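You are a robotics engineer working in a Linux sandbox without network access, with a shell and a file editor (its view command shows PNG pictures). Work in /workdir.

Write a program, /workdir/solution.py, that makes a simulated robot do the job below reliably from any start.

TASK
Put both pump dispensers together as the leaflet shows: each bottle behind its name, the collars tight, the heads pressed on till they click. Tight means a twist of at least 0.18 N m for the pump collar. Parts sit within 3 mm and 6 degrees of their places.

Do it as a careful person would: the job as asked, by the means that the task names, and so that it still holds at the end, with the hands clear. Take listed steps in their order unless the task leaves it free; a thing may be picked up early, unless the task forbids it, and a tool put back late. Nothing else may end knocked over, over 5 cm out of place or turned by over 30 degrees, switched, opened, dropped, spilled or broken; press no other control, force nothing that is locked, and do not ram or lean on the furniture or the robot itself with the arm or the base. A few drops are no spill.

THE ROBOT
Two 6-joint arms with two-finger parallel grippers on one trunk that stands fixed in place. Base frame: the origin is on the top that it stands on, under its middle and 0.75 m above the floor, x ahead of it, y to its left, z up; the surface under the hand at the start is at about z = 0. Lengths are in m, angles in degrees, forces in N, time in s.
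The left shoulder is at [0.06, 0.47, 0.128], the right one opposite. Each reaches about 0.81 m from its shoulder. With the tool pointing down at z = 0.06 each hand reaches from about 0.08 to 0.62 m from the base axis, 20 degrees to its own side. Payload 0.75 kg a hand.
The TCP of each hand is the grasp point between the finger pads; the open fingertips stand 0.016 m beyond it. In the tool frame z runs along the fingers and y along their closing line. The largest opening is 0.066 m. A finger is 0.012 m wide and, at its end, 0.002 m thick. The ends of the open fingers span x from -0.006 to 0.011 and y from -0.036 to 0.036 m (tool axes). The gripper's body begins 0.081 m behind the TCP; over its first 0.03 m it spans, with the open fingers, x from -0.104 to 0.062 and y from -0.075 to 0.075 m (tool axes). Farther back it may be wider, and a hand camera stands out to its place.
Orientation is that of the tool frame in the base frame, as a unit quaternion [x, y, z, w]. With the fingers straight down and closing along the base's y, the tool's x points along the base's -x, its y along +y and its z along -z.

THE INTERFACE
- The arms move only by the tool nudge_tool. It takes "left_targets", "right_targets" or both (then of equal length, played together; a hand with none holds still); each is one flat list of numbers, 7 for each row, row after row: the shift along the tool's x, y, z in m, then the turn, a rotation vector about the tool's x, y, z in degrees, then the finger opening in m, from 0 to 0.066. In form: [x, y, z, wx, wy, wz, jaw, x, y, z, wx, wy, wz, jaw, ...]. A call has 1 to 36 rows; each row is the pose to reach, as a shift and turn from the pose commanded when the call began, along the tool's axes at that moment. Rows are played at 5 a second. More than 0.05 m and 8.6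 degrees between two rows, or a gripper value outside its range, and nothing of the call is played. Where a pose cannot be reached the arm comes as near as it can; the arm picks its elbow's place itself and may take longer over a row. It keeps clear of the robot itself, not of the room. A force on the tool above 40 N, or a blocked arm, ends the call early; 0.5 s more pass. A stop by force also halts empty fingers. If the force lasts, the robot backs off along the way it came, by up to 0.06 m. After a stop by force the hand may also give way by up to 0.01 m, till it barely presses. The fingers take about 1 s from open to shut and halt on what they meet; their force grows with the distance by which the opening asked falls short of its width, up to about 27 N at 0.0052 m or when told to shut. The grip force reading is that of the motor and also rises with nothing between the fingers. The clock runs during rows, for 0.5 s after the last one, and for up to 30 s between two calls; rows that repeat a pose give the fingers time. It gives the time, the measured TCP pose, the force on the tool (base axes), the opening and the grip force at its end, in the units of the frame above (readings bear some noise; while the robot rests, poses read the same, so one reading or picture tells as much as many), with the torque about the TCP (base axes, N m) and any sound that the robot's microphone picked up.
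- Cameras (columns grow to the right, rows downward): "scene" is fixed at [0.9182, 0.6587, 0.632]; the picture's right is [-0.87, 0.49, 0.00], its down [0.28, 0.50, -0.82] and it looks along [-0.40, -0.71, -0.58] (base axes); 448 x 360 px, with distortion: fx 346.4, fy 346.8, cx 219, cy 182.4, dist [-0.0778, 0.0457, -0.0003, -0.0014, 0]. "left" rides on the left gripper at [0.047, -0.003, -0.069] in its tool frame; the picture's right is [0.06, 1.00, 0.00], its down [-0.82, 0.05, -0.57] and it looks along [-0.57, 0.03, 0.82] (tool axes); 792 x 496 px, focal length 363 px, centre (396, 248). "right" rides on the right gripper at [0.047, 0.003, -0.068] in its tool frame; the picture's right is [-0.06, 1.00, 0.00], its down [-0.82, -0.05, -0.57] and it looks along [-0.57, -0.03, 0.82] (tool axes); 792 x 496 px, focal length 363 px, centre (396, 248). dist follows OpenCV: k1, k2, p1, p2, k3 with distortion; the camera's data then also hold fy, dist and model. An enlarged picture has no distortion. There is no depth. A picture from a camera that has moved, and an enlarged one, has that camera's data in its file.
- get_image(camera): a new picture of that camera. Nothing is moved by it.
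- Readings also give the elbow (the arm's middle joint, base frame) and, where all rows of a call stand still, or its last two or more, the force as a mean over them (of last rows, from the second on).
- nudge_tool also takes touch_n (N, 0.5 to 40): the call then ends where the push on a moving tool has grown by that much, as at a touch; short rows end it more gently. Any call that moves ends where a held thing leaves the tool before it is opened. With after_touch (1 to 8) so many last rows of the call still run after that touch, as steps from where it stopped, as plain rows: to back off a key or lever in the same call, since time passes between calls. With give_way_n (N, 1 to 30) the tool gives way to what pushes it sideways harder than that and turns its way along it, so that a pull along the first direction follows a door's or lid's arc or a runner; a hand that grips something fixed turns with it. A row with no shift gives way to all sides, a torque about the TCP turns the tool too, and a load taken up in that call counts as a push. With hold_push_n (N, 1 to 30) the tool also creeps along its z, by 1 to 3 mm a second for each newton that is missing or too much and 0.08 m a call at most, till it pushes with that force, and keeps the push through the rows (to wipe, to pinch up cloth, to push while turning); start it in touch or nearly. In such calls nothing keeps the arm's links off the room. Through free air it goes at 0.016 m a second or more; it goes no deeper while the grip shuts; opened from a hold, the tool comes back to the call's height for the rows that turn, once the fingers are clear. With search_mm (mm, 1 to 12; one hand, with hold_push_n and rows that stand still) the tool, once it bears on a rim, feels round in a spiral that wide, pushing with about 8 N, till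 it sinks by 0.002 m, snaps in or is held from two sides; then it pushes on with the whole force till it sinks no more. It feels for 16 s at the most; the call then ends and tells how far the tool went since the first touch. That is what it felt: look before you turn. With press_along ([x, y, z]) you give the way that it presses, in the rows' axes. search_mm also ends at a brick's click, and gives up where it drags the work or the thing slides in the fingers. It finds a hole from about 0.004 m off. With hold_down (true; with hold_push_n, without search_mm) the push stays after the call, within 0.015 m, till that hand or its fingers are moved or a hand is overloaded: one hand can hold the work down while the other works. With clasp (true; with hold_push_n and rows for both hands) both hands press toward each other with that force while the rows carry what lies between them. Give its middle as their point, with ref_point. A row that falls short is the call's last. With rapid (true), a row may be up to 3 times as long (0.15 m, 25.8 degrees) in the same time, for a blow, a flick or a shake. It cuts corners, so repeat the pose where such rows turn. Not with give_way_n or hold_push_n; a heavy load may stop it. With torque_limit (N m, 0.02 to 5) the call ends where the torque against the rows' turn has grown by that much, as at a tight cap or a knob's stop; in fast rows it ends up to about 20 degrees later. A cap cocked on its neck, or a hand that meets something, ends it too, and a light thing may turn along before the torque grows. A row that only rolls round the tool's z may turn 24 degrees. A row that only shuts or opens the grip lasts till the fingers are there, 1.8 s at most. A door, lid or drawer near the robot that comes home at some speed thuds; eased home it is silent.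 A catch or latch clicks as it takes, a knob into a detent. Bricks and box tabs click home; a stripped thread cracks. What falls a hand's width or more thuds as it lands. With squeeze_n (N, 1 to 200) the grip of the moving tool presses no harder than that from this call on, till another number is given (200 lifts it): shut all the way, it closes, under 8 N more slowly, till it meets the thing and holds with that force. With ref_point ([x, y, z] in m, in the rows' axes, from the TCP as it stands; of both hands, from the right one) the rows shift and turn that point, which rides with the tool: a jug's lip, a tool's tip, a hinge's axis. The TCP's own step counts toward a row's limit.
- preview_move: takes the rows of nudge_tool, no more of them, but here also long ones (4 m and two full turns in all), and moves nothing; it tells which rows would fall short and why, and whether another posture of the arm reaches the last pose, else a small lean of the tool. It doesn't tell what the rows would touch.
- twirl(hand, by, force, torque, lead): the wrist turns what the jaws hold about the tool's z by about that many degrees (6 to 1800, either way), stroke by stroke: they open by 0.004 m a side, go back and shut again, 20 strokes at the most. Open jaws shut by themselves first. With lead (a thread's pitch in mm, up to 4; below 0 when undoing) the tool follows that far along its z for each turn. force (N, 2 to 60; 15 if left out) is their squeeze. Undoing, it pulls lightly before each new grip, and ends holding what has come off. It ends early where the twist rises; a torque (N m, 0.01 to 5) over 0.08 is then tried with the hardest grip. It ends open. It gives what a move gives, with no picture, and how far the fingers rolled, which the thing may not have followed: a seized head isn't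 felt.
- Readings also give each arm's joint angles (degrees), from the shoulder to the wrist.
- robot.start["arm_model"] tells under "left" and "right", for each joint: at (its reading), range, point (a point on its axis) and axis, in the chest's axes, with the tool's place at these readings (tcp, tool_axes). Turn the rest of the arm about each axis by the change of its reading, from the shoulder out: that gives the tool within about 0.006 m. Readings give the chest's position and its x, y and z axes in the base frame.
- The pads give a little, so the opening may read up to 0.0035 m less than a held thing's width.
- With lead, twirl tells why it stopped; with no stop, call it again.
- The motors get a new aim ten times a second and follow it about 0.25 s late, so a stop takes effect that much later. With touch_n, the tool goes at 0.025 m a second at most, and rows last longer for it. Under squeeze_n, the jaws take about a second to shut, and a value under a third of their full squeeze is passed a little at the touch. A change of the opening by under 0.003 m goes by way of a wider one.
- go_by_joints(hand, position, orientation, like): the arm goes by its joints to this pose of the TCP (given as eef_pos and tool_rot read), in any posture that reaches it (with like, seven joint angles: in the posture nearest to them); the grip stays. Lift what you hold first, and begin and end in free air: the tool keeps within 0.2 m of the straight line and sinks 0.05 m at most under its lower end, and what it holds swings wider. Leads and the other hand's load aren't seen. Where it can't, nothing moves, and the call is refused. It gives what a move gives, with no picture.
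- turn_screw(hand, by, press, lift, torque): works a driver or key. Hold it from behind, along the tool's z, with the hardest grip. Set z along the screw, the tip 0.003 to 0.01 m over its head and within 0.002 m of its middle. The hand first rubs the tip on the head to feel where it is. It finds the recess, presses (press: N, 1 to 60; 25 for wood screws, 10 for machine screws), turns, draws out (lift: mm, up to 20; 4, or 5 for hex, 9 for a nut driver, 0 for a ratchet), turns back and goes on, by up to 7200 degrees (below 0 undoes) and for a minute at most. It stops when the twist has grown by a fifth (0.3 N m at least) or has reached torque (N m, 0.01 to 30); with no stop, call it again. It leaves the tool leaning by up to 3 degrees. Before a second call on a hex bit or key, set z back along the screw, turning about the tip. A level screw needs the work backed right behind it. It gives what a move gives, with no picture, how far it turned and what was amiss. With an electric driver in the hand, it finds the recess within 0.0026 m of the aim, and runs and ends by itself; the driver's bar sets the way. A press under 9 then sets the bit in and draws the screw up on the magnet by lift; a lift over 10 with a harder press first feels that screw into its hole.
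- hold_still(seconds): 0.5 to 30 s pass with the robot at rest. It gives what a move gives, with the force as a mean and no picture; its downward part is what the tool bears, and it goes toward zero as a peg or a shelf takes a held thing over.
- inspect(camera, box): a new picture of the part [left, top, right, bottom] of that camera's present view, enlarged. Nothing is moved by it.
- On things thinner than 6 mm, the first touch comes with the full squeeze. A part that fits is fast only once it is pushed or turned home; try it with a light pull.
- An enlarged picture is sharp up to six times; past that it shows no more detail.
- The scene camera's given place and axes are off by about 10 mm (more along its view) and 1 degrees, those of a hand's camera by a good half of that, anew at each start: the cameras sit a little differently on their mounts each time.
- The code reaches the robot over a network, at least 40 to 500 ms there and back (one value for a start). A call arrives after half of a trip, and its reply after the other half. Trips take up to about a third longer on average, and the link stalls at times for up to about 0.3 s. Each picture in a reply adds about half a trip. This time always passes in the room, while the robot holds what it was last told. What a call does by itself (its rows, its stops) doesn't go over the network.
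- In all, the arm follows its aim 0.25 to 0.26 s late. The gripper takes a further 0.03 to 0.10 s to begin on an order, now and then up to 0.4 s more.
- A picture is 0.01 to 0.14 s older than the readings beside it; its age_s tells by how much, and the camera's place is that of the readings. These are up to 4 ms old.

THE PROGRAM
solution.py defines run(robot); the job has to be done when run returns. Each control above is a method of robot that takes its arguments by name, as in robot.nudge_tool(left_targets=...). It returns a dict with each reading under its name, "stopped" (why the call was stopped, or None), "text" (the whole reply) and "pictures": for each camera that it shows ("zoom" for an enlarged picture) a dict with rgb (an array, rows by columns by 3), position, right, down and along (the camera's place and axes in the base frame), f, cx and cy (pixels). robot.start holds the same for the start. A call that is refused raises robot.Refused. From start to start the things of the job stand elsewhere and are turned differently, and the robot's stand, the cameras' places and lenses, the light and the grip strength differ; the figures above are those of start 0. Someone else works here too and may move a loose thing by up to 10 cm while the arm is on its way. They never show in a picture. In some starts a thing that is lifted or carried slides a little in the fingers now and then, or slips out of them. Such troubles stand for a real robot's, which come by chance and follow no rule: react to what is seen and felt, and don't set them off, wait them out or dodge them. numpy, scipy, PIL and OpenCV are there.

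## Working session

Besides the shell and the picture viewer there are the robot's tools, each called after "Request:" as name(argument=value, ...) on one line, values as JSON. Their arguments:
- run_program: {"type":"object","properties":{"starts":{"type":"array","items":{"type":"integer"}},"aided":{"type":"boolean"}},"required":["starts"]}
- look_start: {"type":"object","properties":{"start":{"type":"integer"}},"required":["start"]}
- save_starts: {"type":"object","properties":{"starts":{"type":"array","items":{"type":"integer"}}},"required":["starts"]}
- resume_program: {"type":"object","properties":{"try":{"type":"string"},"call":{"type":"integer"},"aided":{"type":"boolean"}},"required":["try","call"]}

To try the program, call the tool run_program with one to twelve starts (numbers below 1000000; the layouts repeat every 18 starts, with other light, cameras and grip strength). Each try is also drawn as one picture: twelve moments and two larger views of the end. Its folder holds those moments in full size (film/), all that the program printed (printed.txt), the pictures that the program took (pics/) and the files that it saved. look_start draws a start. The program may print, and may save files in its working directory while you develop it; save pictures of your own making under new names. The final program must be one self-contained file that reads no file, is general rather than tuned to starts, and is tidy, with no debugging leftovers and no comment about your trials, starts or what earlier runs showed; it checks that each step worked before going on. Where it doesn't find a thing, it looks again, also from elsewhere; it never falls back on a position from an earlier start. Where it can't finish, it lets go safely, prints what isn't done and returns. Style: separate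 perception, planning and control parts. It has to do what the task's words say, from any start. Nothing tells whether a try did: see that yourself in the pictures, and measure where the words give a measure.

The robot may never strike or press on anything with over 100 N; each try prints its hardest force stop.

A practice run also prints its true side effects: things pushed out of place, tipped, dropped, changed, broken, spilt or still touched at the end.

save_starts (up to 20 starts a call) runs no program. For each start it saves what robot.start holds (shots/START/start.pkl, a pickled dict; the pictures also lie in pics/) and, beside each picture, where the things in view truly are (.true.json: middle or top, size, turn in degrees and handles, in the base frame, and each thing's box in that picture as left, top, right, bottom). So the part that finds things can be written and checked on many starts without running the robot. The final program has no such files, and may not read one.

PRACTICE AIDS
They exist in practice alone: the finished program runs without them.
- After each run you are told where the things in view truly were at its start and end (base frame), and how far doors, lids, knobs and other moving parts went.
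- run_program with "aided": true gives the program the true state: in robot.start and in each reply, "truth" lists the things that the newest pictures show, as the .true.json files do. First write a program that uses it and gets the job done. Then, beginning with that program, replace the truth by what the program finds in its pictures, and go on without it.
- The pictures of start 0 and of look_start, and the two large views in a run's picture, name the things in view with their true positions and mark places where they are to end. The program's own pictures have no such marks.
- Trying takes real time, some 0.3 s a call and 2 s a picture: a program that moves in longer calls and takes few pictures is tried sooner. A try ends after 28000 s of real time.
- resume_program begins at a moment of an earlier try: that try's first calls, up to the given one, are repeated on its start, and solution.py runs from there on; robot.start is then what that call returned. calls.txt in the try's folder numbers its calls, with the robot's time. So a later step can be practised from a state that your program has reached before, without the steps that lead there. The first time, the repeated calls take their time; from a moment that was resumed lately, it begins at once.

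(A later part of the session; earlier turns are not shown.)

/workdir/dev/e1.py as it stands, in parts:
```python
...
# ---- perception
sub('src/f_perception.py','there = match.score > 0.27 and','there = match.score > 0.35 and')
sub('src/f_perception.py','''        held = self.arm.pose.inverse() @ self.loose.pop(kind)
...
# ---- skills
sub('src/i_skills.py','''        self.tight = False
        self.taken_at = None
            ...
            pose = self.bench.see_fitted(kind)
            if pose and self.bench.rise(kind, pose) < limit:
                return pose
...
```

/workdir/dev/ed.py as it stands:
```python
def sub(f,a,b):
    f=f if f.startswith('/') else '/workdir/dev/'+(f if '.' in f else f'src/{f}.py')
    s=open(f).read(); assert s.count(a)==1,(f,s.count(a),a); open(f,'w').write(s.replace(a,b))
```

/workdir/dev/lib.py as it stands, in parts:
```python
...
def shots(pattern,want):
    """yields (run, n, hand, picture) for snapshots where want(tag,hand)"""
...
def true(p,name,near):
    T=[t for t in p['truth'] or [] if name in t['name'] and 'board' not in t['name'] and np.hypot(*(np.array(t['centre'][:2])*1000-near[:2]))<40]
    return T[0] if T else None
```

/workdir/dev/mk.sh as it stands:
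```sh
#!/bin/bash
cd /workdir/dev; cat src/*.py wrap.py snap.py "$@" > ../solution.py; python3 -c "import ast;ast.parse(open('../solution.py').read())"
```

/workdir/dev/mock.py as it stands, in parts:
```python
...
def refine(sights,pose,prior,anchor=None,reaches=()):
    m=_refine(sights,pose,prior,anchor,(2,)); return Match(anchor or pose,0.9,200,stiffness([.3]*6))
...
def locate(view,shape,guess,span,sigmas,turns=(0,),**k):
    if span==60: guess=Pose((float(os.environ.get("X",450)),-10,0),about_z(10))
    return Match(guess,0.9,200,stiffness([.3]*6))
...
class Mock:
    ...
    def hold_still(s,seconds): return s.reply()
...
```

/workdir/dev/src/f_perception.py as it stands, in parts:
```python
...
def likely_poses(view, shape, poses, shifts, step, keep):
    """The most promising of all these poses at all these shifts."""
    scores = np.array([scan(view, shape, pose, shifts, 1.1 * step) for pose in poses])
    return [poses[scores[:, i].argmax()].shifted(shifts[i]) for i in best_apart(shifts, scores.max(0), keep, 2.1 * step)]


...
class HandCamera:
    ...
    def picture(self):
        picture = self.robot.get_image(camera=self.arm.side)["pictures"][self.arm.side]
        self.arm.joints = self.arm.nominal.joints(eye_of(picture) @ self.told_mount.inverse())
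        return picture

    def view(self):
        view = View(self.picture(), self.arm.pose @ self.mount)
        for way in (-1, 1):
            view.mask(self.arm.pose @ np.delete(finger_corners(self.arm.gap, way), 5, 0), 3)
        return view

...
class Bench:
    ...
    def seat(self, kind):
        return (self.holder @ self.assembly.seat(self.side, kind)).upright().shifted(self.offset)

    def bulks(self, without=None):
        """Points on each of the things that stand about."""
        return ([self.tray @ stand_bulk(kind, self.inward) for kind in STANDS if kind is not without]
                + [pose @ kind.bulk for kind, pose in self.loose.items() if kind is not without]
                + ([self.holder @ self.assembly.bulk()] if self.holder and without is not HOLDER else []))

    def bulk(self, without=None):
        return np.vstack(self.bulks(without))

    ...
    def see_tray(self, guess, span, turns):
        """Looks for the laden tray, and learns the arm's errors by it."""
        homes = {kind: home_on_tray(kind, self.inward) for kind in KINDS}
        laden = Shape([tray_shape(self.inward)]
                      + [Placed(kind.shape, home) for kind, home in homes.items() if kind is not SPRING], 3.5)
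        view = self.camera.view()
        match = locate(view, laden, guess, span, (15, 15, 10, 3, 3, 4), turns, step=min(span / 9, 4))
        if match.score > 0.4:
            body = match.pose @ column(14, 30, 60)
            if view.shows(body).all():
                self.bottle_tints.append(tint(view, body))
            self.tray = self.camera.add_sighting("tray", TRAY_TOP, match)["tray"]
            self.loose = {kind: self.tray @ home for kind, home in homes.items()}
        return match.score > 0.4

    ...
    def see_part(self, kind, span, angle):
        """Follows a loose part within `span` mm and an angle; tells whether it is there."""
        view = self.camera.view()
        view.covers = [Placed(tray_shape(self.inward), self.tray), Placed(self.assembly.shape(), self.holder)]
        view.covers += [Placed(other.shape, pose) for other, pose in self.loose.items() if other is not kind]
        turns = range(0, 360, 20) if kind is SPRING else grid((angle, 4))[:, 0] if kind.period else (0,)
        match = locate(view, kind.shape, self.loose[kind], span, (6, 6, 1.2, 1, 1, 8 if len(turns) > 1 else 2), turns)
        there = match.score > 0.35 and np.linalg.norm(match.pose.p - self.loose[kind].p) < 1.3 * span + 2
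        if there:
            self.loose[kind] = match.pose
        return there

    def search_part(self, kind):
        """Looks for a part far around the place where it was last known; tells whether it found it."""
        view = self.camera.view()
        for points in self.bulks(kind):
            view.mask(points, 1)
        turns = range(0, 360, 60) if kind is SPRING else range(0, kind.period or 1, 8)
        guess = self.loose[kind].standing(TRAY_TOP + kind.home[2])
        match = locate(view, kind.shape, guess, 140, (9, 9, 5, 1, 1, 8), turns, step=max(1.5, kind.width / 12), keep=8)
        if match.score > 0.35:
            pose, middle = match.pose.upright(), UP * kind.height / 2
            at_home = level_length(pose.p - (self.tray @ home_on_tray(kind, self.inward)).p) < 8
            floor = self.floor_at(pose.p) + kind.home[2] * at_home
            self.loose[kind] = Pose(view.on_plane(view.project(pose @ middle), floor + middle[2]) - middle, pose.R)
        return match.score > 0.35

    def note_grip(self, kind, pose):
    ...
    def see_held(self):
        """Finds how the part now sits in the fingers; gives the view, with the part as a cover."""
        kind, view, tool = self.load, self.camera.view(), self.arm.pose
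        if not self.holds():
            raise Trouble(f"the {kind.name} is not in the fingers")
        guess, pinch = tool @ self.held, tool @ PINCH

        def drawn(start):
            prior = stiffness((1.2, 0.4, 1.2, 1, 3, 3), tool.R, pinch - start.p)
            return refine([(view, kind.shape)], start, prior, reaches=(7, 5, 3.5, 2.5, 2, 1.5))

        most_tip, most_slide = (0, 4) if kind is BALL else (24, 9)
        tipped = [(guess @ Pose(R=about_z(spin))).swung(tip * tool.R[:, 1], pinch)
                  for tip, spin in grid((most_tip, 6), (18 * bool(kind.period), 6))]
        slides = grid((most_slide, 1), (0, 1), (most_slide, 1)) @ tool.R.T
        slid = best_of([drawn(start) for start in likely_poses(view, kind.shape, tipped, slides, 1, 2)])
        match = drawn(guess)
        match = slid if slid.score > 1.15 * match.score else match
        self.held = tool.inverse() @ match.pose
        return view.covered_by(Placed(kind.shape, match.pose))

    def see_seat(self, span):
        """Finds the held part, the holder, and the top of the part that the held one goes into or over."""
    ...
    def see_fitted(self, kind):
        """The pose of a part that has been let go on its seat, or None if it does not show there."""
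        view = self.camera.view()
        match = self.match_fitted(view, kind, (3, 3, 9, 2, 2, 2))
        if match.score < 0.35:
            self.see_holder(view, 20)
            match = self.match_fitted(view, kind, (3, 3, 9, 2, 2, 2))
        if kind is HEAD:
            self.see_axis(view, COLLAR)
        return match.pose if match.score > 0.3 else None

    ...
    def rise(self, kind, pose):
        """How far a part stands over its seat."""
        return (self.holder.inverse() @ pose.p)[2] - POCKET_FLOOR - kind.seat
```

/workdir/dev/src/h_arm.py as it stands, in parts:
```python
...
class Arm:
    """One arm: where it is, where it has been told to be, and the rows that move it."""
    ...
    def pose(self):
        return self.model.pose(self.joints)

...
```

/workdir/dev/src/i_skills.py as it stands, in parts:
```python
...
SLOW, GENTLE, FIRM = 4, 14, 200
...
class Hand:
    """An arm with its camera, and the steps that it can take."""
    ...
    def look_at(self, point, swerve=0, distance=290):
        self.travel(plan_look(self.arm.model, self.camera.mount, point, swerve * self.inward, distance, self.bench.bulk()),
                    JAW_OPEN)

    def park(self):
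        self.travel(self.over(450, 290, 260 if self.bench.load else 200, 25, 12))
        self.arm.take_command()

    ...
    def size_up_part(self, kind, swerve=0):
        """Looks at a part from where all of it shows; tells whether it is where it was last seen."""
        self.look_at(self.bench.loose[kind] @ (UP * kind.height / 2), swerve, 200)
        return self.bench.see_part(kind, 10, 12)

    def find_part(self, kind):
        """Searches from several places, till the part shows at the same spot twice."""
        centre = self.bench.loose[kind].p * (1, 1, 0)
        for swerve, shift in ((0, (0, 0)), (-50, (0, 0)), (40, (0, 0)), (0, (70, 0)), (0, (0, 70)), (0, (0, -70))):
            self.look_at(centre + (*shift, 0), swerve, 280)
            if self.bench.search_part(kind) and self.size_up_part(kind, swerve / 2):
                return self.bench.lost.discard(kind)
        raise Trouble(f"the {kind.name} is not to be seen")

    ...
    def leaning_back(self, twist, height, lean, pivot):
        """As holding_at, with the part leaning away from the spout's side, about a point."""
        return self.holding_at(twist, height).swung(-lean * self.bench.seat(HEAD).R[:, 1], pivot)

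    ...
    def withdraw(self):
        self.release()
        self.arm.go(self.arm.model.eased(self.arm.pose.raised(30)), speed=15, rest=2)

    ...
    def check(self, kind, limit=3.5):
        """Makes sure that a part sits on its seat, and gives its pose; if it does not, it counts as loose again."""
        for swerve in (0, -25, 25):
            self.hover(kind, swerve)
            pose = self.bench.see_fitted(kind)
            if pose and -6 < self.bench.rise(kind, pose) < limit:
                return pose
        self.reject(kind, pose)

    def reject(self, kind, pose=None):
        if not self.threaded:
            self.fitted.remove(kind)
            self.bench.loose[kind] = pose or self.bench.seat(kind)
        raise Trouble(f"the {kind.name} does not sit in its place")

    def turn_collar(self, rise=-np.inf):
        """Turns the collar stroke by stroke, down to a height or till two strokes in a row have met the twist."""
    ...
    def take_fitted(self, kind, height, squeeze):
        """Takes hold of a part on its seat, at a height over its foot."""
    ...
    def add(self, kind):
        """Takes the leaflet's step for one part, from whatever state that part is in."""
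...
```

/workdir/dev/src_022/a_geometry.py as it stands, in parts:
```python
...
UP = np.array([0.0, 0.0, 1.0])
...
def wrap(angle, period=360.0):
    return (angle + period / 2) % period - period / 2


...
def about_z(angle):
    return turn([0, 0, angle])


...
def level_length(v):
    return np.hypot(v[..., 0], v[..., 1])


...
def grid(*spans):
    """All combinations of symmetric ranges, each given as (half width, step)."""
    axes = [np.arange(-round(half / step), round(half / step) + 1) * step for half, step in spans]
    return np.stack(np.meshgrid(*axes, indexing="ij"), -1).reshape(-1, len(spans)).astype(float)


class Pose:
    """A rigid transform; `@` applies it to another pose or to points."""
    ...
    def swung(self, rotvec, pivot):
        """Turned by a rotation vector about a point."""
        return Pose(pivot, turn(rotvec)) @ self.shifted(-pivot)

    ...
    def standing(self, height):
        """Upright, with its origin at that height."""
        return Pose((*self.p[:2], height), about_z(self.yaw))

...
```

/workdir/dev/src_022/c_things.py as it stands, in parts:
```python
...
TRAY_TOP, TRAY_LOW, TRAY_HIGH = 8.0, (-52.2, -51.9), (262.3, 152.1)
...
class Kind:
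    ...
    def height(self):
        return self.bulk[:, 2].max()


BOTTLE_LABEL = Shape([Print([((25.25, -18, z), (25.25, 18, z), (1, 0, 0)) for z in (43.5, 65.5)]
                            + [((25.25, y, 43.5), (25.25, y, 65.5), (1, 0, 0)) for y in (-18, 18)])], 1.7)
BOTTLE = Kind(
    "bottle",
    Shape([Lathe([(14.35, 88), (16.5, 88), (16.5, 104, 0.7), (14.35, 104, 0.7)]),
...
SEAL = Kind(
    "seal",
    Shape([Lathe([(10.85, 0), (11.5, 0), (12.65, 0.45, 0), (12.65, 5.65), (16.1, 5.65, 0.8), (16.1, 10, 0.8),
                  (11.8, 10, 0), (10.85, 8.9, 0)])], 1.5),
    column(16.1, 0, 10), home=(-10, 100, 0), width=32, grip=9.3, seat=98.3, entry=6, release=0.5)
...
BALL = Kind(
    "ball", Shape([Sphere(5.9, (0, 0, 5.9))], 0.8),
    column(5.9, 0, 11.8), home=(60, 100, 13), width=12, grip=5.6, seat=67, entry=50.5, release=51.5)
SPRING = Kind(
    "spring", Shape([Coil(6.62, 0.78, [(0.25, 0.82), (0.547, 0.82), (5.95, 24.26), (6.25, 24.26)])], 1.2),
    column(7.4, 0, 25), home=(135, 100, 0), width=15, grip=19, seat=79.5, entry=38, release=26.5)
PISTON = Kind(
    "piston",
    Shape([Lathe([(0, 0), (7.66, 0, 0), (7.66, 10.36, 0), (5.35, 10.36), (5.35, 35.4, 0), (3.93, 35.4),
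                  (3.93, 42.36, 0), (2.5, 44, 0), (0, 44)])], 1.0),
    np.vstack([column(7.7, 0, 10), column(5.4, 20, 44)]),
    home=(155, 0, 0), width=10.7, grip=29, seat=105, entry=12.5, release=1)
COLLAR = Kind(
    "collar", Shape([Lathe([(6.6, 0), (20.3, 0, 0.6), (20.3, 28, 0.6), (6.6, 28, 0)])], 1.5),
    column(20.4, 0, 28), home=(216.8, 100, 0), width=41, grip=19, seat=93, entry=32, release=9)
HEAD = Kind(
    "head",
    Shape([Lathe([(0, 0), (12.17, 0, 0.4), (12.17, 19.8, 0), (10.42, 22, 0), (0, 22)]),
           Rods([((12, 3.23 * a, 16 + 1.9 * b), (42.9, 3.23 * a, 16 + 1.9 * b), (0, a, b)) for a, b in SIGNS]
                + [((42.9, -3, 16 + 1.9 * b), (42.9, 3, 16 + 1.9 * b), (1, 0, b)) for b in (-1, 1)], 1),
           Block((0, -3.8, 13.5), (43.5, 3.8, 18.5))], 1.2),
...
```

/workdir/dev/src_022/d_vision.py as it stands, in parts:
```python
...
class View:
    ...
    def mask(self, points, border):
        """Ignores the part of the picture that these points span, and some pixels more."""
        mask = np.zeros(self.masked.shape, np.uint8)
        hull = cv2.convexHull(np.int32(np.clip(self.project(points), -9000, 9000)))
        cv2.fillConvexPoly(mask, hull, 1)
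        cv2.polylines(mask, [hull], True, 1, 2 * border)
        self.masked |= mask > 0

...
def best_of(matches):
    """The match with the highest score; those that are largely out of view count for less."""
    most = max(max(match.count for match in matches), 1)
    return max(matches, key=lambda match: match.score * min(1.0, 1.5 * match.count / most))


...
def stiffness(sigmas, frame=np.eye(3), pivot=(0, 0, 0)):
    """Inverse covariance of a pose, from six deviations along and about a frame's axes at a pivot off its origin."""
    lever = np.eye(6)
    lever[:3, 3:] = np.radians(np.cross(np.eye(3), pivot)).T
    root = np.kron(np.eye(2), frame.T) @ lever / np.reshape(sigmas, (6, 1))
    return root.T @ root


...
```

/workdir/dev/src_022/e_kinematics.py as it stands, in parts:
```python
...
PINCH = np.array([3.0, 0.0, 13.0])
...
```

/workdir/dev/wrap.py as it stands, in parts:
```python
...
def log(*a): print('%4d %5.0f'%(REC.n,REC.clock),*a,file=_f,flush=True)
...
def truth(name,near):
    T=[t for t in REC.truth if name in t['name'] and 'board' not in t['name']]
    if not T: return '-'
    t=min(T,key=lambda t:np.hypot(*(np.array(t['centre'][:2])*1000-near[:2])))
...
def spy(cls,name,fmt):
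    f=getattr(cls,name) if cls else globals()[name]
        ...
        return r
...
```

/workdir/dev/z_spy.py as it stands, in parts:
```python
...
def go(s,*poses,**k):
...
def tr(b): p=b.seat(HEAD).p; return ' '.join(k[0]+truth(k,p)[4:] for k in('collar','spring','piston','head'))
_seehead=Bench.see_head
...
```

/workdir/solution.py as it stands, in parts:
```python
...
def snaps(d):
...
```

```bash
cd /workdir/dev && cat > sl.py <<'E'
from lib import *
out=[]
for d,n,h,p in shots(sys.argv[1],lambda tag,h:tag.startswith('see_held') and h.bench.load in (SPRING,BALL,PISTON,SEAL)):
    b=h.bench; kind,view,tool=b.load,b.camera.view(),b.arm.pose
    guess,pinch=tool@b.held,tool@PINCH
    def drawn(start):
        prior = stiffness((1.2, 0.4, 1.2, 1, 3, 3), tool.R, pinch - start.p)
        return refine([(view, kind.shape)], start, prior, reaches=(7, 5, 3.5, 2.5, 2, 1.5))
    most_tip, most_slide = (0, 4) if kind is BALL else (24, 9)
    tipped = [(guess @ Pose(R=about_z(spin))).swung(tip * tool.R[:, 1], pinch) for tip, spin in grid((most_tip, 6), (18 * bool(kind.period), 6))]
    slides = grid((most_slide, 1), (0, 1), (most_slide, 1)) @ tool.R.T
    slid = best_of([drawn(start) for start in likely_poses(view, kind.shape, tipped, slides, 1, 2)])
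    m=drawn(guess); t=true(p,kind.name,guess.p)
    if t and slid.score>1.08*m.score:
        c=UP*kind.height/2; tc=np.array(t['centre'])*1000
        print(d,n,kind.name,'%.2f %.2f r%.2f'%(m.score,slid.score,slid.score/m.score),'err',m.pose@c-tc,slid.pose@c-tc,'lean %.0f %.0f true %d'%(m.pose.lean,slid.pose.lean,t['tilt']),flush=True)
E
(timeout 550 python3 sl.py 023 > /tmp/sl23.txt &  timeout 550 python3 sl.py 022 > /tmp/sl22.txt; wait); cat /tmp/sl22.txt /tmp/sl23.txt
```

```text
(no output)
```

```bash
cd /workdir/dev && python3 -c "
from lib import *
print(set(t for n,t,s,_ in snaps('023_start69') if 'held' in t))"; sed -i "s/tag.startswith('see_held')/'see_held' in tag/" sl.py; time python3 sl.py 023_start69
```

```text
{'<genexpr>/v/see_held/see_seat'}
023_start69 154 seal 0.19 0.72 r3.73 err [ 2.02  1.33 -2.26] [ 2.35  0.13 -0.06] lean 3 5 true 5
023_start69 322 spring 0.39 0.50 r1.30 err [0.86 0.87 1.55] [ 5.32 -4.57 -5.66] lean 2 6 true 0
023_start69 338 spring 0.37 0.41 r1.11 err [ 6.04 -4.86 -6.09] [ 7.27 -5.78 -5.15] lean 1 6 true 0
023_start69 340 spring 0.36 0.44 r1.24 err [ 4.98 -4.94 -4.85] [ 3.11 -2.35 -0.53] lean 0 5 true 1
real	0m5.557s
user	0m5.347s
sys	0m0.213s
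```

```bash
cd /workdir/dev && (timeout 550 python3 sl.py '02[03]' > /tmp/sl23.txt 2>&1 &  timeout 550 python3 sl.py '02[12]' > /tmp/sl22.txt 2>&1; wait); cat /tmp/sl22.txt /tmp/sl23.txt | cut -c1-150; for d in /workdir/runs/023_start{66,67,68,69,70}; do grep -h "see_part spring\|held spring" $d/log.txt | cut -c1-110; done | awk '{print $1,$4,$9,$12,$18}' | tr '\n' '|'
```

```text
021_start29 116 seal 0.35 0.65 r1.86 err [0.23 0.4  1.66] [0.63 0.6  0.02] lean 3 2 true 2
021_start29 215 ball 0.59 0.66 r1.11 err [-0.74  0.09 -0.61] [-1.37  0.66  0.12] lean 0 0 true 11
021_start29 219 ball 0.47 0.56 r1.20 err [-1.62  0.76  0.42] [-0.65 -0.01 -1.25] lean 10 10 true 18
021_start29 223 ball 0.08 0.13 r1.69 err [ -7.14   8.61 -11.57] [-4.64  4.99 -9.48] lean 40 41 true 15
021_start40 240 spring 0.47 0.53 r1.14 err [10.87  0.36 -0.31] [10.56  0.24  0.14] lean 1 2 true 1
021_start40 264 spring 0.44 0.49 r1.11 err [-7.3  -0.45  2.06] [-5.81 -2.07 -2.28] lean 1 5 true 3
021_start44 223 ball 0.44 0.57 r1.30 err [-7.79  0.03 -0.29] [-6.17 -2.09 -2.19] lean 0 0 true 0
021_start44 225 ball 0.56 0.73 r1.30 err [-6.13 -2.42 -1.81] [-7.22 -1.37 -0.72] lean 0 0 true 6
021_start52 134 seal 0.24 0.77 r3.28 err [-5.92  1.82 -1.68] [-5.04  0.34  0.54] lean 2 2 true 2
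021_start52 255 spring 0.56 0.65 r1.15 err [-4.78  0.78  0.96] [-4.46  0.24  0.36] lean 1 1 true 2
021_start52 298 piston 0.46 0.68 r1.48 err [-4.47  0.3   0.73] [-4.55  0.38 -0.7 ] lean 3 1 true 1
022_start55 150 seal 0.31 0.78 r2.48 err [ 2.48 -1.39 -1.48] [ 3.53 -0.95 -0.75] lean 4 4 true 4
022_start55 280 spring 0.43 0.69 r1.63 err [ 3.38 -0.02 -1.08] [ 3.63  0.05 -0.47] lean 4 2 true 1
022_start56 245 spring 0.45 0.65 r1.44 err [-6.52 -1.52  0.6 ] [-5.02 -0.3  -0.53] lean 3 4 true 3
022_start59 246 spring 0.37 0.57 r1.56 err [-5.2  -0.24 -2.9 ] [-3.98  0.64 -2.94] lean 3 0 true 1
022_start59 316 piston 0.50 0.65 r1.29 err [ 4.69 -1.08  0.28] [ 6.05 -2.56 -2.99] lean 1 2 true 1
022_start60 263 spring 0.38 0.63 r1.68 err [ 2.02 -2.31  3.32] [ 2.54 -0.92 -1.39] lean 1 1 true 1
022_start64 260 spring 0.53 0.73 r1.38 err [ 2.8  -0.45  2.19] [ 2.45 -0.63  0.48] lean 2 1 true 1
022_start64 287 spring 0.43 0.61 r1.41 err [-0.49  2.    2.83] [ 1.42 -0.01  1.06] lean 3 2 true 4
022_start65 252 ball 0.48 0.56 r1.17 err [ 0.12 -0.54 -1.61] [ 2.54 -2.53 -4.36] lean 0 0 true 3
022_start65 254 ball 0.54 0.73 r1.36 err [ 2.09 -2.72 -4.81] [ 0.22 -1.03 -2.46] lean 1 1 true 3
022_start65 270 spring 0.37 0.43 r1.17 err [-1.46 -0.35  0.08] [ 0.9   1.77 -1.8 ] lean 2 7 true 1
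020_start20 299 spring 0.47 0.54 r1.15 err [5.17 1.7  2.28] [6.24 0.77 1.53] lean 2 4 true 2
020_start21 276 spring 0.50 0.57 r1.14 err [10.35  0.17 -0.17] [10.62  0.61 -0.66] lean 1 1 true 1
020_start23 242 spring 0.36 0.45 r1.26 err [-2.64  3.   -2.42] [-3.33  2.11 -2.  ] lean 2 6 true 1
020_start29 255 spring 0.44 0.59 r1.35 err [-1.33 -0.84  1.35] [-0.71 -0.01  0.77] lean 4 1 true 0
020_start29 277 spring 0.37 0.43 r1.15 err [-0.72 -1.08 -1.42] [-1.73 -0.31 -2.23] lean 2 5 true 3
020_start32 269 spring 0.42 0.47 r1.11 err [ 6.86 -1.5   0.34] [ 8.16  0.06 -0.62] lean 1 8 true 2
020_start32 271 spring 0.42 0.62 r1.47 err [ 8.14 -0.52 -0.67] [ 8.03 -0.57  0.37] lean 1 4 true 3
020_start35 279 spring 0.48 0.55 r1.16 err [-3.18 -0.41 -1.98] [-4.43  1.18  1.52] lean 1 6 true 0
020_start35 281 spring 0.53 0.63 r1.20 err [-4.03  1.41  2.56] [-2.53 -0.43  0.31] lean 1 6 true 5
023_start69 154 seal 0.19 0.72 r3.73 err [ 2.02  1.33 -2.26] [ 2.35  0.13 -0.06] lean 3 5 true 5
023_start69 322 spring 0.39 0.50 r1.30 err [0.86 0.87 1.55] [ 5.32 -4.57 -5.66] lean 2 6 true 0
023_start69 338 spring 0.37 0.41 r1.11 err [ 6.04 -4.86 -6.09] [ 7.27 -5.78 -5.15] lean 1 6 true 0
023_start69 340 spring 0.36 0.44 r1.24 err [ 4.98 -4.94 -4.85] [ 3.11 -2.35 -0.53] lean 0 5 true 1
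023_start70 274 ball 0.48 0.56 r1.18 err [-4.66 -0.67 -0.62] [-3.86 -1.4  -1.55] lean 0 0 true 0
023_start70 363 piston 0.46 0.64 r1.38 err [-4.82  0.08  1.25] [-4.84  0.12 -0.22] lean 1 1 true 0
023_start72 281 spring 0.51 0.60 r1.19 err [ 5.71 -0.55  1.17] [ 5.93 -0.74  1.04] lean 0 3 true 3
265 see_part y175.3 0.53 y-185|267 see_part y33.2 0.52 y-185|277 held y56.7 0.55 y-157|279 held y55.5 0.52 y-158|292 see_part y127.2 0.57 y-173|294 see_part y107.8 0.55 y-173|303 held y85.6 0.63 y-195|305 held y86.0 0.61 y-194|273 see_part y41.7 0.50 y-178|275 see_part y38.4 0.54 y-178|281 held y57.8 0.60 y-160|283 held y57.8 0.61 y-160|300 see_part y-16.6 0.59 y-178|302 see_part y3.1 0.60 y-178|308 held y-23.3 0.66 y-211|310 held y-22.9 0.65 y-210|265 see_part y176.1 0.51 y-183|267 see_part y-39.2 0.56 y-183|276 held y-11.6 0.64 y-153|278 held y-11.7 0.59 y-153|292 see_part y151.0 0.60 y-190|294 see_part y51.4 0.47 y-190|299 held y27.3 0.57 y-212|301 held y28.0 0.54 y-212|288 see_part y-21.3 0.59 y-182|290 see_part y98.1 0.50 y-182|298 held y118.0 0.60 y-160|300 held y118.2 0.60 y-160|315 see_part y58.3 0.53 y-173|317 see_part y57.3 0.49 y-173|323 held y17.6 0.51 y-208|325 held y18.0 0.44 y-208|339 held y19.0 0.37 y-207|341 held y17.8 0.44 y-208|285 see_part y142.9 0.48 y-178|287 see_part y-77.4 0.57 y-178|296 held y-50.4 0.55 y-152|298 held y-49.6 0.61 y-151|312 see_part y102.8 0.59 y-177|314 see_part y3.0 0.60 y-177|322 held y-21.9 0.66 y-208|324 held y-21.4 0.62 y-207|
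```

```bash
cd /workdir/dev && cat > sl2.py <<'E'
from lib import *
import time
out=[]
for d,n,h,p in shots(sys.argv[1],lambda tag,h:'see_held' in tag and h.bench.load in (SPRING,)):
    b=h.bench; kind,view,tool=b.load,b.camera.view(),b.arm.pose
    guess,pinch=tool@b.held,tool@PINCH
    def drawn(start):
        prior = stiffness((1.2, 0.4, 1.2, 1, 3, 3), tool.R, pinch - start.p)
        return refine([(view, kind.shape)], start, prior, reaches=(7, 5, 3.5, 2.5, 2, 1.5))
    t0=time.time()
    most_tip, most_slide = (24, 9)
    tipped = [(guess @ Pose(R=about_z(spin))).swung(tip * tool.R[:, 1], pinch) for tip, spin in grid((most_tip, 6), (165, 30))]
    slides = grid((most_slide, 1), (0, 1), (most_slide, 1)) @ tool.R.T
    slid = best_of([drawn(start) for start in likely_poses(view, kind.shape, tipped, slides, 1, 2)])
    m0=drawn(guess)
    m=best_of([drawn(guess@Pose(R=about_z(s))) for s in range(0,360,30)]); t=true(p,kind.name,guess.p)
    if t:
        c=UP*kind.height/2; tc=np.array(t['centre'])*1000
        f=lambda m:'%.2f z%+.1f y%+4.0f l%.0f'%(m.score,(m.pose@c-tc)[2],wrap(m.pose.yaw-t['yaw']-97),m.pose.lean)
        print(d[-2:],n,f(m0),'|',f(m),'|',f(slid),'| r%.2f tl %d'%(slid.score/m.score,t['tilt']),'%.1fs'%(time.time()-t0),flush=True)
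E
(timeout 550 python3 sl2.py '023' > /tmp/sl23.txt 2>&1 &  timeout 550 python3 sl2.py '022' > /tmp/sl22.txt 2>&1; wait); cat /tmp/sl23.txt | awk 'NR%2' | cut -c1-150; cat /tmp/sl22.txt | awk 'NR%2'| cut -c1-150
```

```text
66 276 0.55 z-0.4 y +27 l1 | 0.56 z-0.2 y  -3 l2 | 0.41 z-6.6 y  -4 l20 | r0.72 tl 2 0.7s
66 302 0.63 z+1.7 y +94 l0 | 0.63 z+1.7 y +94 l0 | 0.44 z+2.0 y -86 l13 | r0.71 tl 1 0.9s
67 280 0.59 z+1.0 y +31 l0 | 0.59 z+0.7 y  +1 l0 | 0.59 z+0.7 y  +1 l0 | r1.00 tl 1 0.8s
67 307 0.67 z+0.0 y  +1 l0 | 0.67 z+0.0 y  +1 l0 | 0.63 z+0.1 y +30 l0 | r0.95 tl 1 0.6s
68 275 0.64 z-0.2 y -46 l1 | 0.69 z-0.2 y -16 l1 | 0.73 z-0.0 y +14 l0 | r1.06 tl 1 0.7s
68 298 0.57 z+0.7 y +52 l1 | 0.62 z+1.3 y+112 l0 | 0.64 z+0.2 y  -7 l0 | r1.03 tl 0 0.5s
69 297 0.60 z+1.2 y +91 l1 | 0.63 z+1.0 y +61 l1 | 0.69 z-0.1 y -29 l0 | r1.08 tl 0 0.7s
69 322 0.39 z+1.5 y +37 l2 | 0.60 z+0.5 y  +8 l1 | 0.55 z-2.3 y+128 l1 | r0.91 tl 0 0.5s
69 338 0.37 z-6.1 y +39 l1 | 0.41 z-5.6 y +96 l1 | 0.44 z-1.1 y -52 l2 | r1.08 tl 0 0.5s
70 295 0.55 z+0.3 y -85 l1 | 0.57 z-0.7 y-176 l0 | 0.57 z+1.8 y +65 l1 | r1.00 tl 0 0.5s
70 321 0.66 z+0.4 y  -1 l1 | 0.66 z+0.4 y  -1 l1 | 0.60 z+0.3 y -31 l0 | r0.92 tl 0 0.5s
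71 292 0.58 z+0.3 y +35 l1 | 0.63 z+0.2 y  +5 l1 | 0.63 z+0.0 y  +5 l1 | r1.00 tl 2 0.5s
71 313 0.62 z-0.1 y -21 l1 | 0.62 z-0.1 y -21 l1 | 0.58 z-0.6 y -52 l1 | r0.93 tl 1 0.5s
72 256 0.52 z-1.5 y +21 l2 | 0.52 z-1.5 y +21 l2 | 0.39 z-7.5 y -38 l26 | r0.76 tl 2 0.5s
72 281 0.51 z+1.2 y +86 l0 | 0.66 z+0.8 y +27 l3 | 0.63 z-0.9 y -94 l3 | r0.95 tl 3 0.5s
73 290 0.52 z-0.6 y  +3 l0 | 0.56 z-1.2 y -56 l1 | 0.47 z+1.5 y+154 l5 | r0.84 tl 1 0.7s
73 314 0.48 z-1.3 y-105 l0 | 0.52 z-1.6 y-135 l1 | 0.60 z-0.2 y -15 l0 | r1.17 tl 0 0.6s
74 277 0.57 z-0.8 y +33 l0 | 0.61 z-1.1 y  +4 l0 | 0.61 z-0.9 y  +3 l0 | r0.99 tl 1 0.7s
74 308 0.43 z+1.8 y +93 l1 | 0.60 z-0.0 y -27 l3 | 0.48 z+0.8 y -89 l4 | r0.79 tl 2 0.5s
75 287 0.54 z-0.4 y -47 l0 | 0.55 z-0.5 y -17 l2 | 0.51 z-0.0 y +41 l1 | r0.91 tl 1 0.7s
75 311 0.62 z+0.6 y +72 l1 | 0.65 z+0.8 y+101 l1 | 0.46 z-2.3 y+160 l7 | r0.71 tl 1 0.7s
76 267 0.62 z+0.3 y +50 l1 | 0.66 z-0.3 y +19 l0 | 0.64 z-0.4 y -10 l0 | r0.98 tl 1 0.5s
76 291 0.59 z+1.6 y +92 l1 | 0.60 z+1.5 y +62 l0 | 0.52 z-5.1 y +32 l6 | r0.86 tl 1 0.7s
77 271 0.65 z-0.2 y +50 l1 | 0.71 z-1.0 y -10 l0 | 0.67 z-3.0 y-160 l1 | r0.94 tl 0 0.5s
77 299 0.60 z+0.1 y +12 l0 | 0.60 z+0.6 y +43 l0 | 0.60 z-0.9 y -78 l0 | r0.99 tl 0 0.5s
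54 261 0.53 z-2.4 y -66 l0 | 0.59 z-1.9 y  -5 l1 | 0.57 z-1.6 y -36 l0 | r0.98 tl 0 0.9s
54 289 0.63 z+0.5 y +14 l0 | 0.64 z+0.1 y -16 l1 | 0.63 z+0.5 y +14 l0 | r0.98 tl 0 0.7s
55 280 0.43 z-1.1 y  -1 l4 | 0.66 z-0.5 y -30 l1 | 0.58 z-6.2 y +29 l7 | r0.87 tl 1 0.5s
55 304 0.61 z+0.2 y +94 l1 | 0.63 z+0.1 y +63 l0 | 0.62 z-1.6 y -57 l1 | r0.98 tl 1 0.6s
56 245 0.45 z+0.6 y +35 l3 | 0.68 z-1.1 y -23 l3 | 0.68 z-1.1 y  +6 l3 | r1.01 tl 3 0.7s
56 268 0.57 z+1.9 y +99 l1 | 0.58 z+0.8 y  +9 l0 | 0.57 z+0.4 y -20 l1 | r0.98 tl 1 0.5s
57 247 0.60 z-1.4 y -11 l0 | 0.61 z-1.0 y +19 l1 | 0.61 z-1.0 y +19 l1 | r1.00 tl 0 0.7s
57 272 0.64 z+0.4 y +12 l1 | 0.64 z+0.4 y +12 l1 | 0.61 z+0.5 y +42 l1 | r0.95 tl 1 0.6s
59 246 0.37 z-2.9 y -88 l3 | 0.57 z-4.3 y+152 l1 | 0.49 z-3.8 y-116 l1 | r0.85 tl 1 0.6s
59 269 0.65 z-0.3 y  -6 l1 | 0.66 z-0.5 y -36 l1 | 0.58 z-3.2 y+114 l1 | r0.88 tl 1 0.5s
60 263 0.38 z+3.3 y-128 l1 | 0.63 z+1.9 y+141 l0 | 0.70 z+0.3 y +20 l1 | r1.11 tl 1 0.5s
60 283 0.55 z+1.0 y +33 l1 | 0.59 z-0.0 y -25 l0 | 0.55 z-1.4 y-146 l1 | r0.92 tl 1 0.5s
61 261 0.65 z-1.0 y -29 l1 | 0.65 z-1.0 y -29 l1 | 0.51 z+2.4 y+150 l7 | r0.78 tl 1 0.5s
61 284 0.55 z+1.3 y +27 l0 | 0.55 z+1.3 y +27 l0 | 0.39 z-6.0 y+147 l23 | r0.71 tl 1 0.5s
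62 268 0.66 z-0.4 y  +6 l1 | 0.69 z-0.5 y -23 l1 | 0.56 z-3.1 y+156 l1 | r0.81 tl 1 0.6s
62 292 0.66 z+0.2 y +33 l1 | 0.67 z-0.6 y -26 l0 | 0.63 z-1.5 y -87 l1 | r0.94 tl 1 0.5s
63 263 0.62 z+1.4 y  +9 l1 | 0.64 z+1.1 y -20 l1 | 0.56 z+1.9 y +38 l1 | r0.89 tl 1 0.5s
63 287 0.55 z+0.5 y +76 l1 | 0.57 z-0.1 y +17 l1 | 0.42 z+1.9 y-103 l23 | r0.74 tl 2 0.6s
64 260 0.53 z+2.2 y  +0 l2 | 0.66 z+1.9 y+121 l1 | 0.50 z-3.6 y -90 l5 | r0.76 tl 1 0.6s
64 287 0.43 z+2.8 y +42 l3 | 0.67 z+0.9 y +12 l3 | 0.56 z-1.4 y-167 l6 | r0.85 tl 4 0.7s
65 270 0.37 z+0.1 y +29 l2 | 0.54 z-0.4 y -29 l1 | 0.42 z+1.0 y-150 l7 | r0.77 tl 1 0.7s
65 302 0.50 z-0.4 y  -0 l1 | 0.52 z-0.6 y -30 l1 | 0.45 z-6.2 y+118 l23 | r0.86 tl 1 0.7s
```

```bash
cd /workdir/dev && cat ed.py && python3 - <<'E'
from ed import sub
sub('c_things','''        return self.bulk[:, 2].max()

''','''        return self.bulk[:, 2].max()

    def turns(self, angle, step):
        """The turns about its axis at which to look for it; a coil is tried all round."""
        return range(0, 360, 30) if self is SPRING else grid((min(angle, self.period / 2), step))[:, 0]

''')
sub('f_perception','''        turns = range(0, 360, 20) if kind is SPRING else grid((angle, 4))[:, 0] if kind.period else (0,)
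''','''        turns = kind.turns(angle, 4)
''')
sub('f_perception','''        view = self.camera.view()
        for points in self.bulks(kind):
            view.mask(points, 1)
        turns = range(0, 360, 60) if kind is SPRING else range(0, kind.period or 1, 8)
        guess = self.loose[kind].standing(TRAY_TOP + kind.home[2])
        match = locate(view, kind.shape, guess, 140, (9, 9, 5, 1, 1, 8), turns, step=max(1.5, kind.width / 12), keep=8)
        if match.score > 0.35:
''','''        view = self.camera.view()
        for points in self.bulks(kind):
            view.mask(points, 1)
        match = locate(view, kind.shape, around.standing(TRAY_TOP + kind.home[2]), 140, (9, 9, 5, 1, 1, 8),
                       kind.turns(180, 8), step=max(1.5, kind.width / 12), keep=8)
        found = match.score > 0.35 and level_length(self.bulk(kind) - match.pose.p).min() > kind.width / 2 - 4
        if found:
''')
sub('f_perception','''    def search_part(self, kind):
        """Looks for a part far around the place where it was last known; tells whether it found it."""''','''    def search_part(self, kind, around):
        """Looks for a part in the free room far around a place; tells whether it found it."""''')
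sub('f_perception','''- middle, pose.R)
        return match.score > 0.35
''','''- middle, pose.R)
        return found
''')
sub('f_perception','''        match = drawn(guess)
''','''        match = best_of([drawn(guess @ Pose(R=about_z(spin))) for spin in kind.turns(0, 1)])
''')
sub('i_skills','''        centre = self.bench.loose[kind].p * (1, 1, 0)
        for swerve, shift in ((0, (0, 0)), (-50, (0, 0)), (40, (0, 0)), (0, (70, 0)), (0, (0, 70)), (0, (0, -70))):
            self.look_at(centre + (*shift, 0), swerve, 280)
            if self.bench.search_part(kind) and self.size_up_part(kind, swerve / 2):
                return self.bench.lost.discard(kind)
''','''        last = self.bench.loose[kind]
        self.bench.lost.add(kind)
        for swerve, shift in ((0, (0, 0)), (-50, (0, 0)), (40, (0, 0)), (0, (70, 0)), (0, (0, 70)), (0, (0, -70))):
            self.look_at(last.p * (1, 1, 0) + (*shift, 0), swerve, 280)
            if self.bench.search_part(kind, last) and self.size_up_part(kind, swerve / 2):
                return self.bench.lost.discard(kind)
            self.bench.loose[kind] = last
''')
sub('i_skills','''            self.bench.loose[kind] = pose or self.bench.seat(kind)
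''','''            self.bench.loose[kind] = pose or self.bench.seat(kind)
            if not pose:
                self.bench.lost.add(kind)
''')
sub('i_skills','''            if pose and -6 < self.bench.rise(kind, pose) < limit:''','''            if pose and self.bench.rise(kind, pose) < limit:''')
sub('f_perception','''        return match.pose if match.score > 0.3 else None''','''        return match.pose if match.score > 0.3 and self.rise(kind, match.pose) > -6 else None''')
E
grep -n "def grid" -A6 src/a_geometry.py; cat mock.py
```

```text
def sub(f,a,b):
    f=f if f.startswith('/') else '/workdir/dev/'+(f if '.' in f else f'src/{f}.py')
    s=open(f).read(); assert s.count(a)==1,(f,s.count(a),a); open(f,'w').write(s.replace(a,b))
70:def grid(*spans):
71-    """All combinations of symmetric ranges, each given as (half width, step)."""
72-    axes = [np.arange(-round(half / step), round(half / step) + 1) * step for half, step in spans]
73-    return np.stack(np.meshgrid(*axes, indexing="ij"), -1).reshape(-1, len(spans)).astype(float)
74-
75-
76-class Pose:
# smoke test: kinematic robot, stale pictures, matches echo their guess
import os,sys,pickle
os.environ['OMP_NUM_THREADS']=os.environ['OPENBLAS_NUM_THREADS']='1'
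os.makedirs('/tmp/mock',exist_ok=True); os.chdir('/tmp/mock')
exec(compile(open('/workdir/solution.py').read(),'/workdir/solution.py','exec'))
_refine=refine
def refine(sights,pose,prior,anchor=None,reaches=()):
    m=_refine(sights,pose,prior,anchor,(2,)); return Match(anchor or pose,0.9,200,stiffness([.3]*6))
_loc=locate
def locate(view,shape,guess,span,sigmas,turns=(0,),**k):
    if span==60: guess=Pose((float(os.environ.get("X",450)),-10,0),about_z(10))
    return Match(guess,0.9,200,stiffness([.3]*6))
likely_poses=lambda view,shape,poses,*a:[poses[len(poses)//2]]
_sh=Bench.see_head; _K=[0]
def sh(s): _K[0]+=1; return _sh(s)*0+np.array([3,0,0,0,6,0])*(_K[0]%2)*(_K[0]<10)
Bench.see_head=sh
class Mock:
    class Refused(Exception): pass
    def __init__(s,n):
        s.start=pickle.load(open(f'/workdir/shots/{n}/start.pkl','rb')); s.A={h:Arm(s,h) for h in SIDES}; s.q={h:a.joints for h,a in s.A.items()}; s.cmd={}; s.gap={h:.066 for h in SIDES}; s.t=0
        s.m={h:a.pose.inverse()@eye_of(s.start['pictures'][h]) for h,a in s.A.items()}
    def to(s,h,p):
        a=s.A[h]; c=a.nominal.joints(p); assert np.linalg.norm(a.nominal.pose(c).p-p.p)<.1,'unreachable'
        s.q[h]=np.clip(s.q[h],c+a.lag(c,1),c+a.lag(c,-1))
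    def reply(s):
        r=dict(s.start,pictures={},text='',stopped=None,clock=s.t)
        for h,q in s.q.items():
            p=s.A[h].nominal.pose(q); m=-SIDES[h]
            r.update({h+'_eef_pos':p.p/1000,h+'_tool_rot':Rotation.from_matrix(p.R).as_quat(),h+'_joint angles':np.insert(q*[m,1,1,m,1,m],2,0),h+'_finger_gap':s.gap[h]})
        return r
    def go_by_joints(s,hand,position,orientation):
        s.cmd[hand]=Pose(np.array(position)*1000,Rotation.from_quat(orientation).as_matrix()); s.to(hand,s.cmd[hand]); return s.reply()
    def nudge_tool(s,**kw):
        for h in SIDES:
            if h+'_targets' in kw:
                if h not in s.cmd: a=JOBS[-1].hands[h].arm; s.cmd[h]=a.nominal.pose(a.aim)
                rows=np.reshape(kw[h+'_targets'],(-1,7)); assert 0<len(rows)<=36; c=s.cmd[h]; s.t+=len(rows)*.2+.6
                for x in rows:
                    p=c@Pose(x[:3]*1000,turn(x[3:6])); d=p.step_from(s.cmd[h]); assert np.linalg.norm(d[:3])<50 and np.linalg.norm(d[3:])<8.6 and 0<=x[6]<=.066,d
                    s.cmd[h]=p; s.to(h,p); s.gap[h]=x[6]
                f=sys._getframe()
                while f and 'kind' not in f.f_locals and 'handle' not in f.f_locals and f.f_code.co_name not in('lever_barrel','rock'): f=f.f_back
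                if x[6]==0: s.gap[h]=((f.f_locals.get('handle') or f.f_locals.get('kind',PISTON if f.f_code.co_name=='lever_barrel' else HEAD)).width-1 if f else 6)/1000
        if 'torque_limit' in kw:
            s.k=getattr(s,'k',0)+1
            if s.k%3!=1: return dict(s.reply(),stopped='torque',text='the commanded pose is now')
        if any(f.name=='press_on' for f in traceback.extract_stack()): return dict(s.reply(),text='heard: snap')
        return s.reply()
    def hold_still(s,seconds): return s.reply()
    def get_image(s,camera):
        p=s.start['pictures'][camera]
        if camera!='scene': e=s.A[camera].nominal.pose(s.q[camera])@s.m[camera]; p=dict(p,position=e.p/1000,right=e.R[:,0],down=e.R[:,1],along=e.R[:,2])
        return dict(pictures={camera:p},text='',stopped=None)
    def inspect(s,camera,box): return dict(pictures={'zoom':s.get_image(camera)['pictures'][camera]},text='',stopped=None)
run(Mock(int(sys.argv[1]) if sys.argv[1:] else 3)); print(''.join(open('log.txt').readlines()[-12:]))
```

```bash
cd /workdir/dev && cat > z_tip.py <<'E'
_lever=Hand.lever_barrel
def lever(s):
    log('LEVER',s.side,1)
    sj=Arm.set_jaw
    def sj2(a,jaw,**k):
        sj(a,jaw,**k); s.camera.picture(); p=s.bench.seat(HEAD).p
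        log('   lever',jaw,'gap %.1f'%a.gap,'F',a.force,' '.join(k[:2]+truth(k,p)[4:] for k in('bottle','barrel','collar','piston','holder')))
    Arm.set_jaw=sj2
    try: _lever(s)
    finally: Arm.set_jaw=sj
Hand.lever_barrel=lever
def tipall(r,job):
    for h in job.hands.values():
        if HEAD in h.fitted:
            try:
                h.take_fitted(HEAD,HEAD.grip,FIRM); a,b=h.arm,h.bench; b.see_seat(3); ht=b.rise(HEAD,a.pose@b.held)
                a.go(h.leaning_back(0,ht,-9,b.seat(PISTON).p),speed=3,force=-UP,rest=2); h.camera.picture(); x=tr(b)
                h.withdraw(); h.look_at(b.seat(COLLAR)@(UP*COLLAR.height),distance=190); REC.hold_still(seconds=10)
                f=_seehead(b); log('TIPPED',h.side,f,tr(b),'HELD',x); h.park()
            except Trouble: pass
spy(Job,'straighten_heads',tipall)
E
./mk.sh z_spy.py z_tip.py && time X=600 python3 mock.py 0 | cut -c1-160 | tail -4; grep -c Traceback /tmp/mock/log.txt; grep -n "LEVER\|lever\|TROUBLE" /tmp/mock/log.txt | cut -c1-120 | head -20
```

```text
 618   793 match_fitted done head [578.9 36.7 z152.0 y0.0 l0.0] sc 0.90 n 200 - 
 618   793 TIPPED left [ 0. -0.  0.  0.  0.  0.] c s p h HELD c s p h
 620   795 cpu 21.991739428

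0
170: 321   395 LEVER right 1
173: 326   400    lever 0 gap 9.7 F [-0.3  0.2 -0.4] bo ba co pi ho
174: 330   405    lever 26.7 gap 26.7 F [-0.3  0.2 -0.4] bo ba co pi ho
180: 338   419 TROUBLE a move was stopped (torque)
184: 344   432 TROUBLE a move was stopped (torque)
206: 376   477 LEVER left 1
209: 381   485    lever 0 gap 9.7 F [ 0.3  0.5 -0.2] bo ba co pi ho
210: 385   490    lever 26.7 gap 26.7 F [ 0.3  0.5 -0.2] bo ba co pi ho
216: 393   506 TROUBLE a move was stopped (torque)
220: 399   522 TROUBLE a move was stopped (torque)
real	0m22.111s
user	0m21.746s
sys	0m0.309s
```

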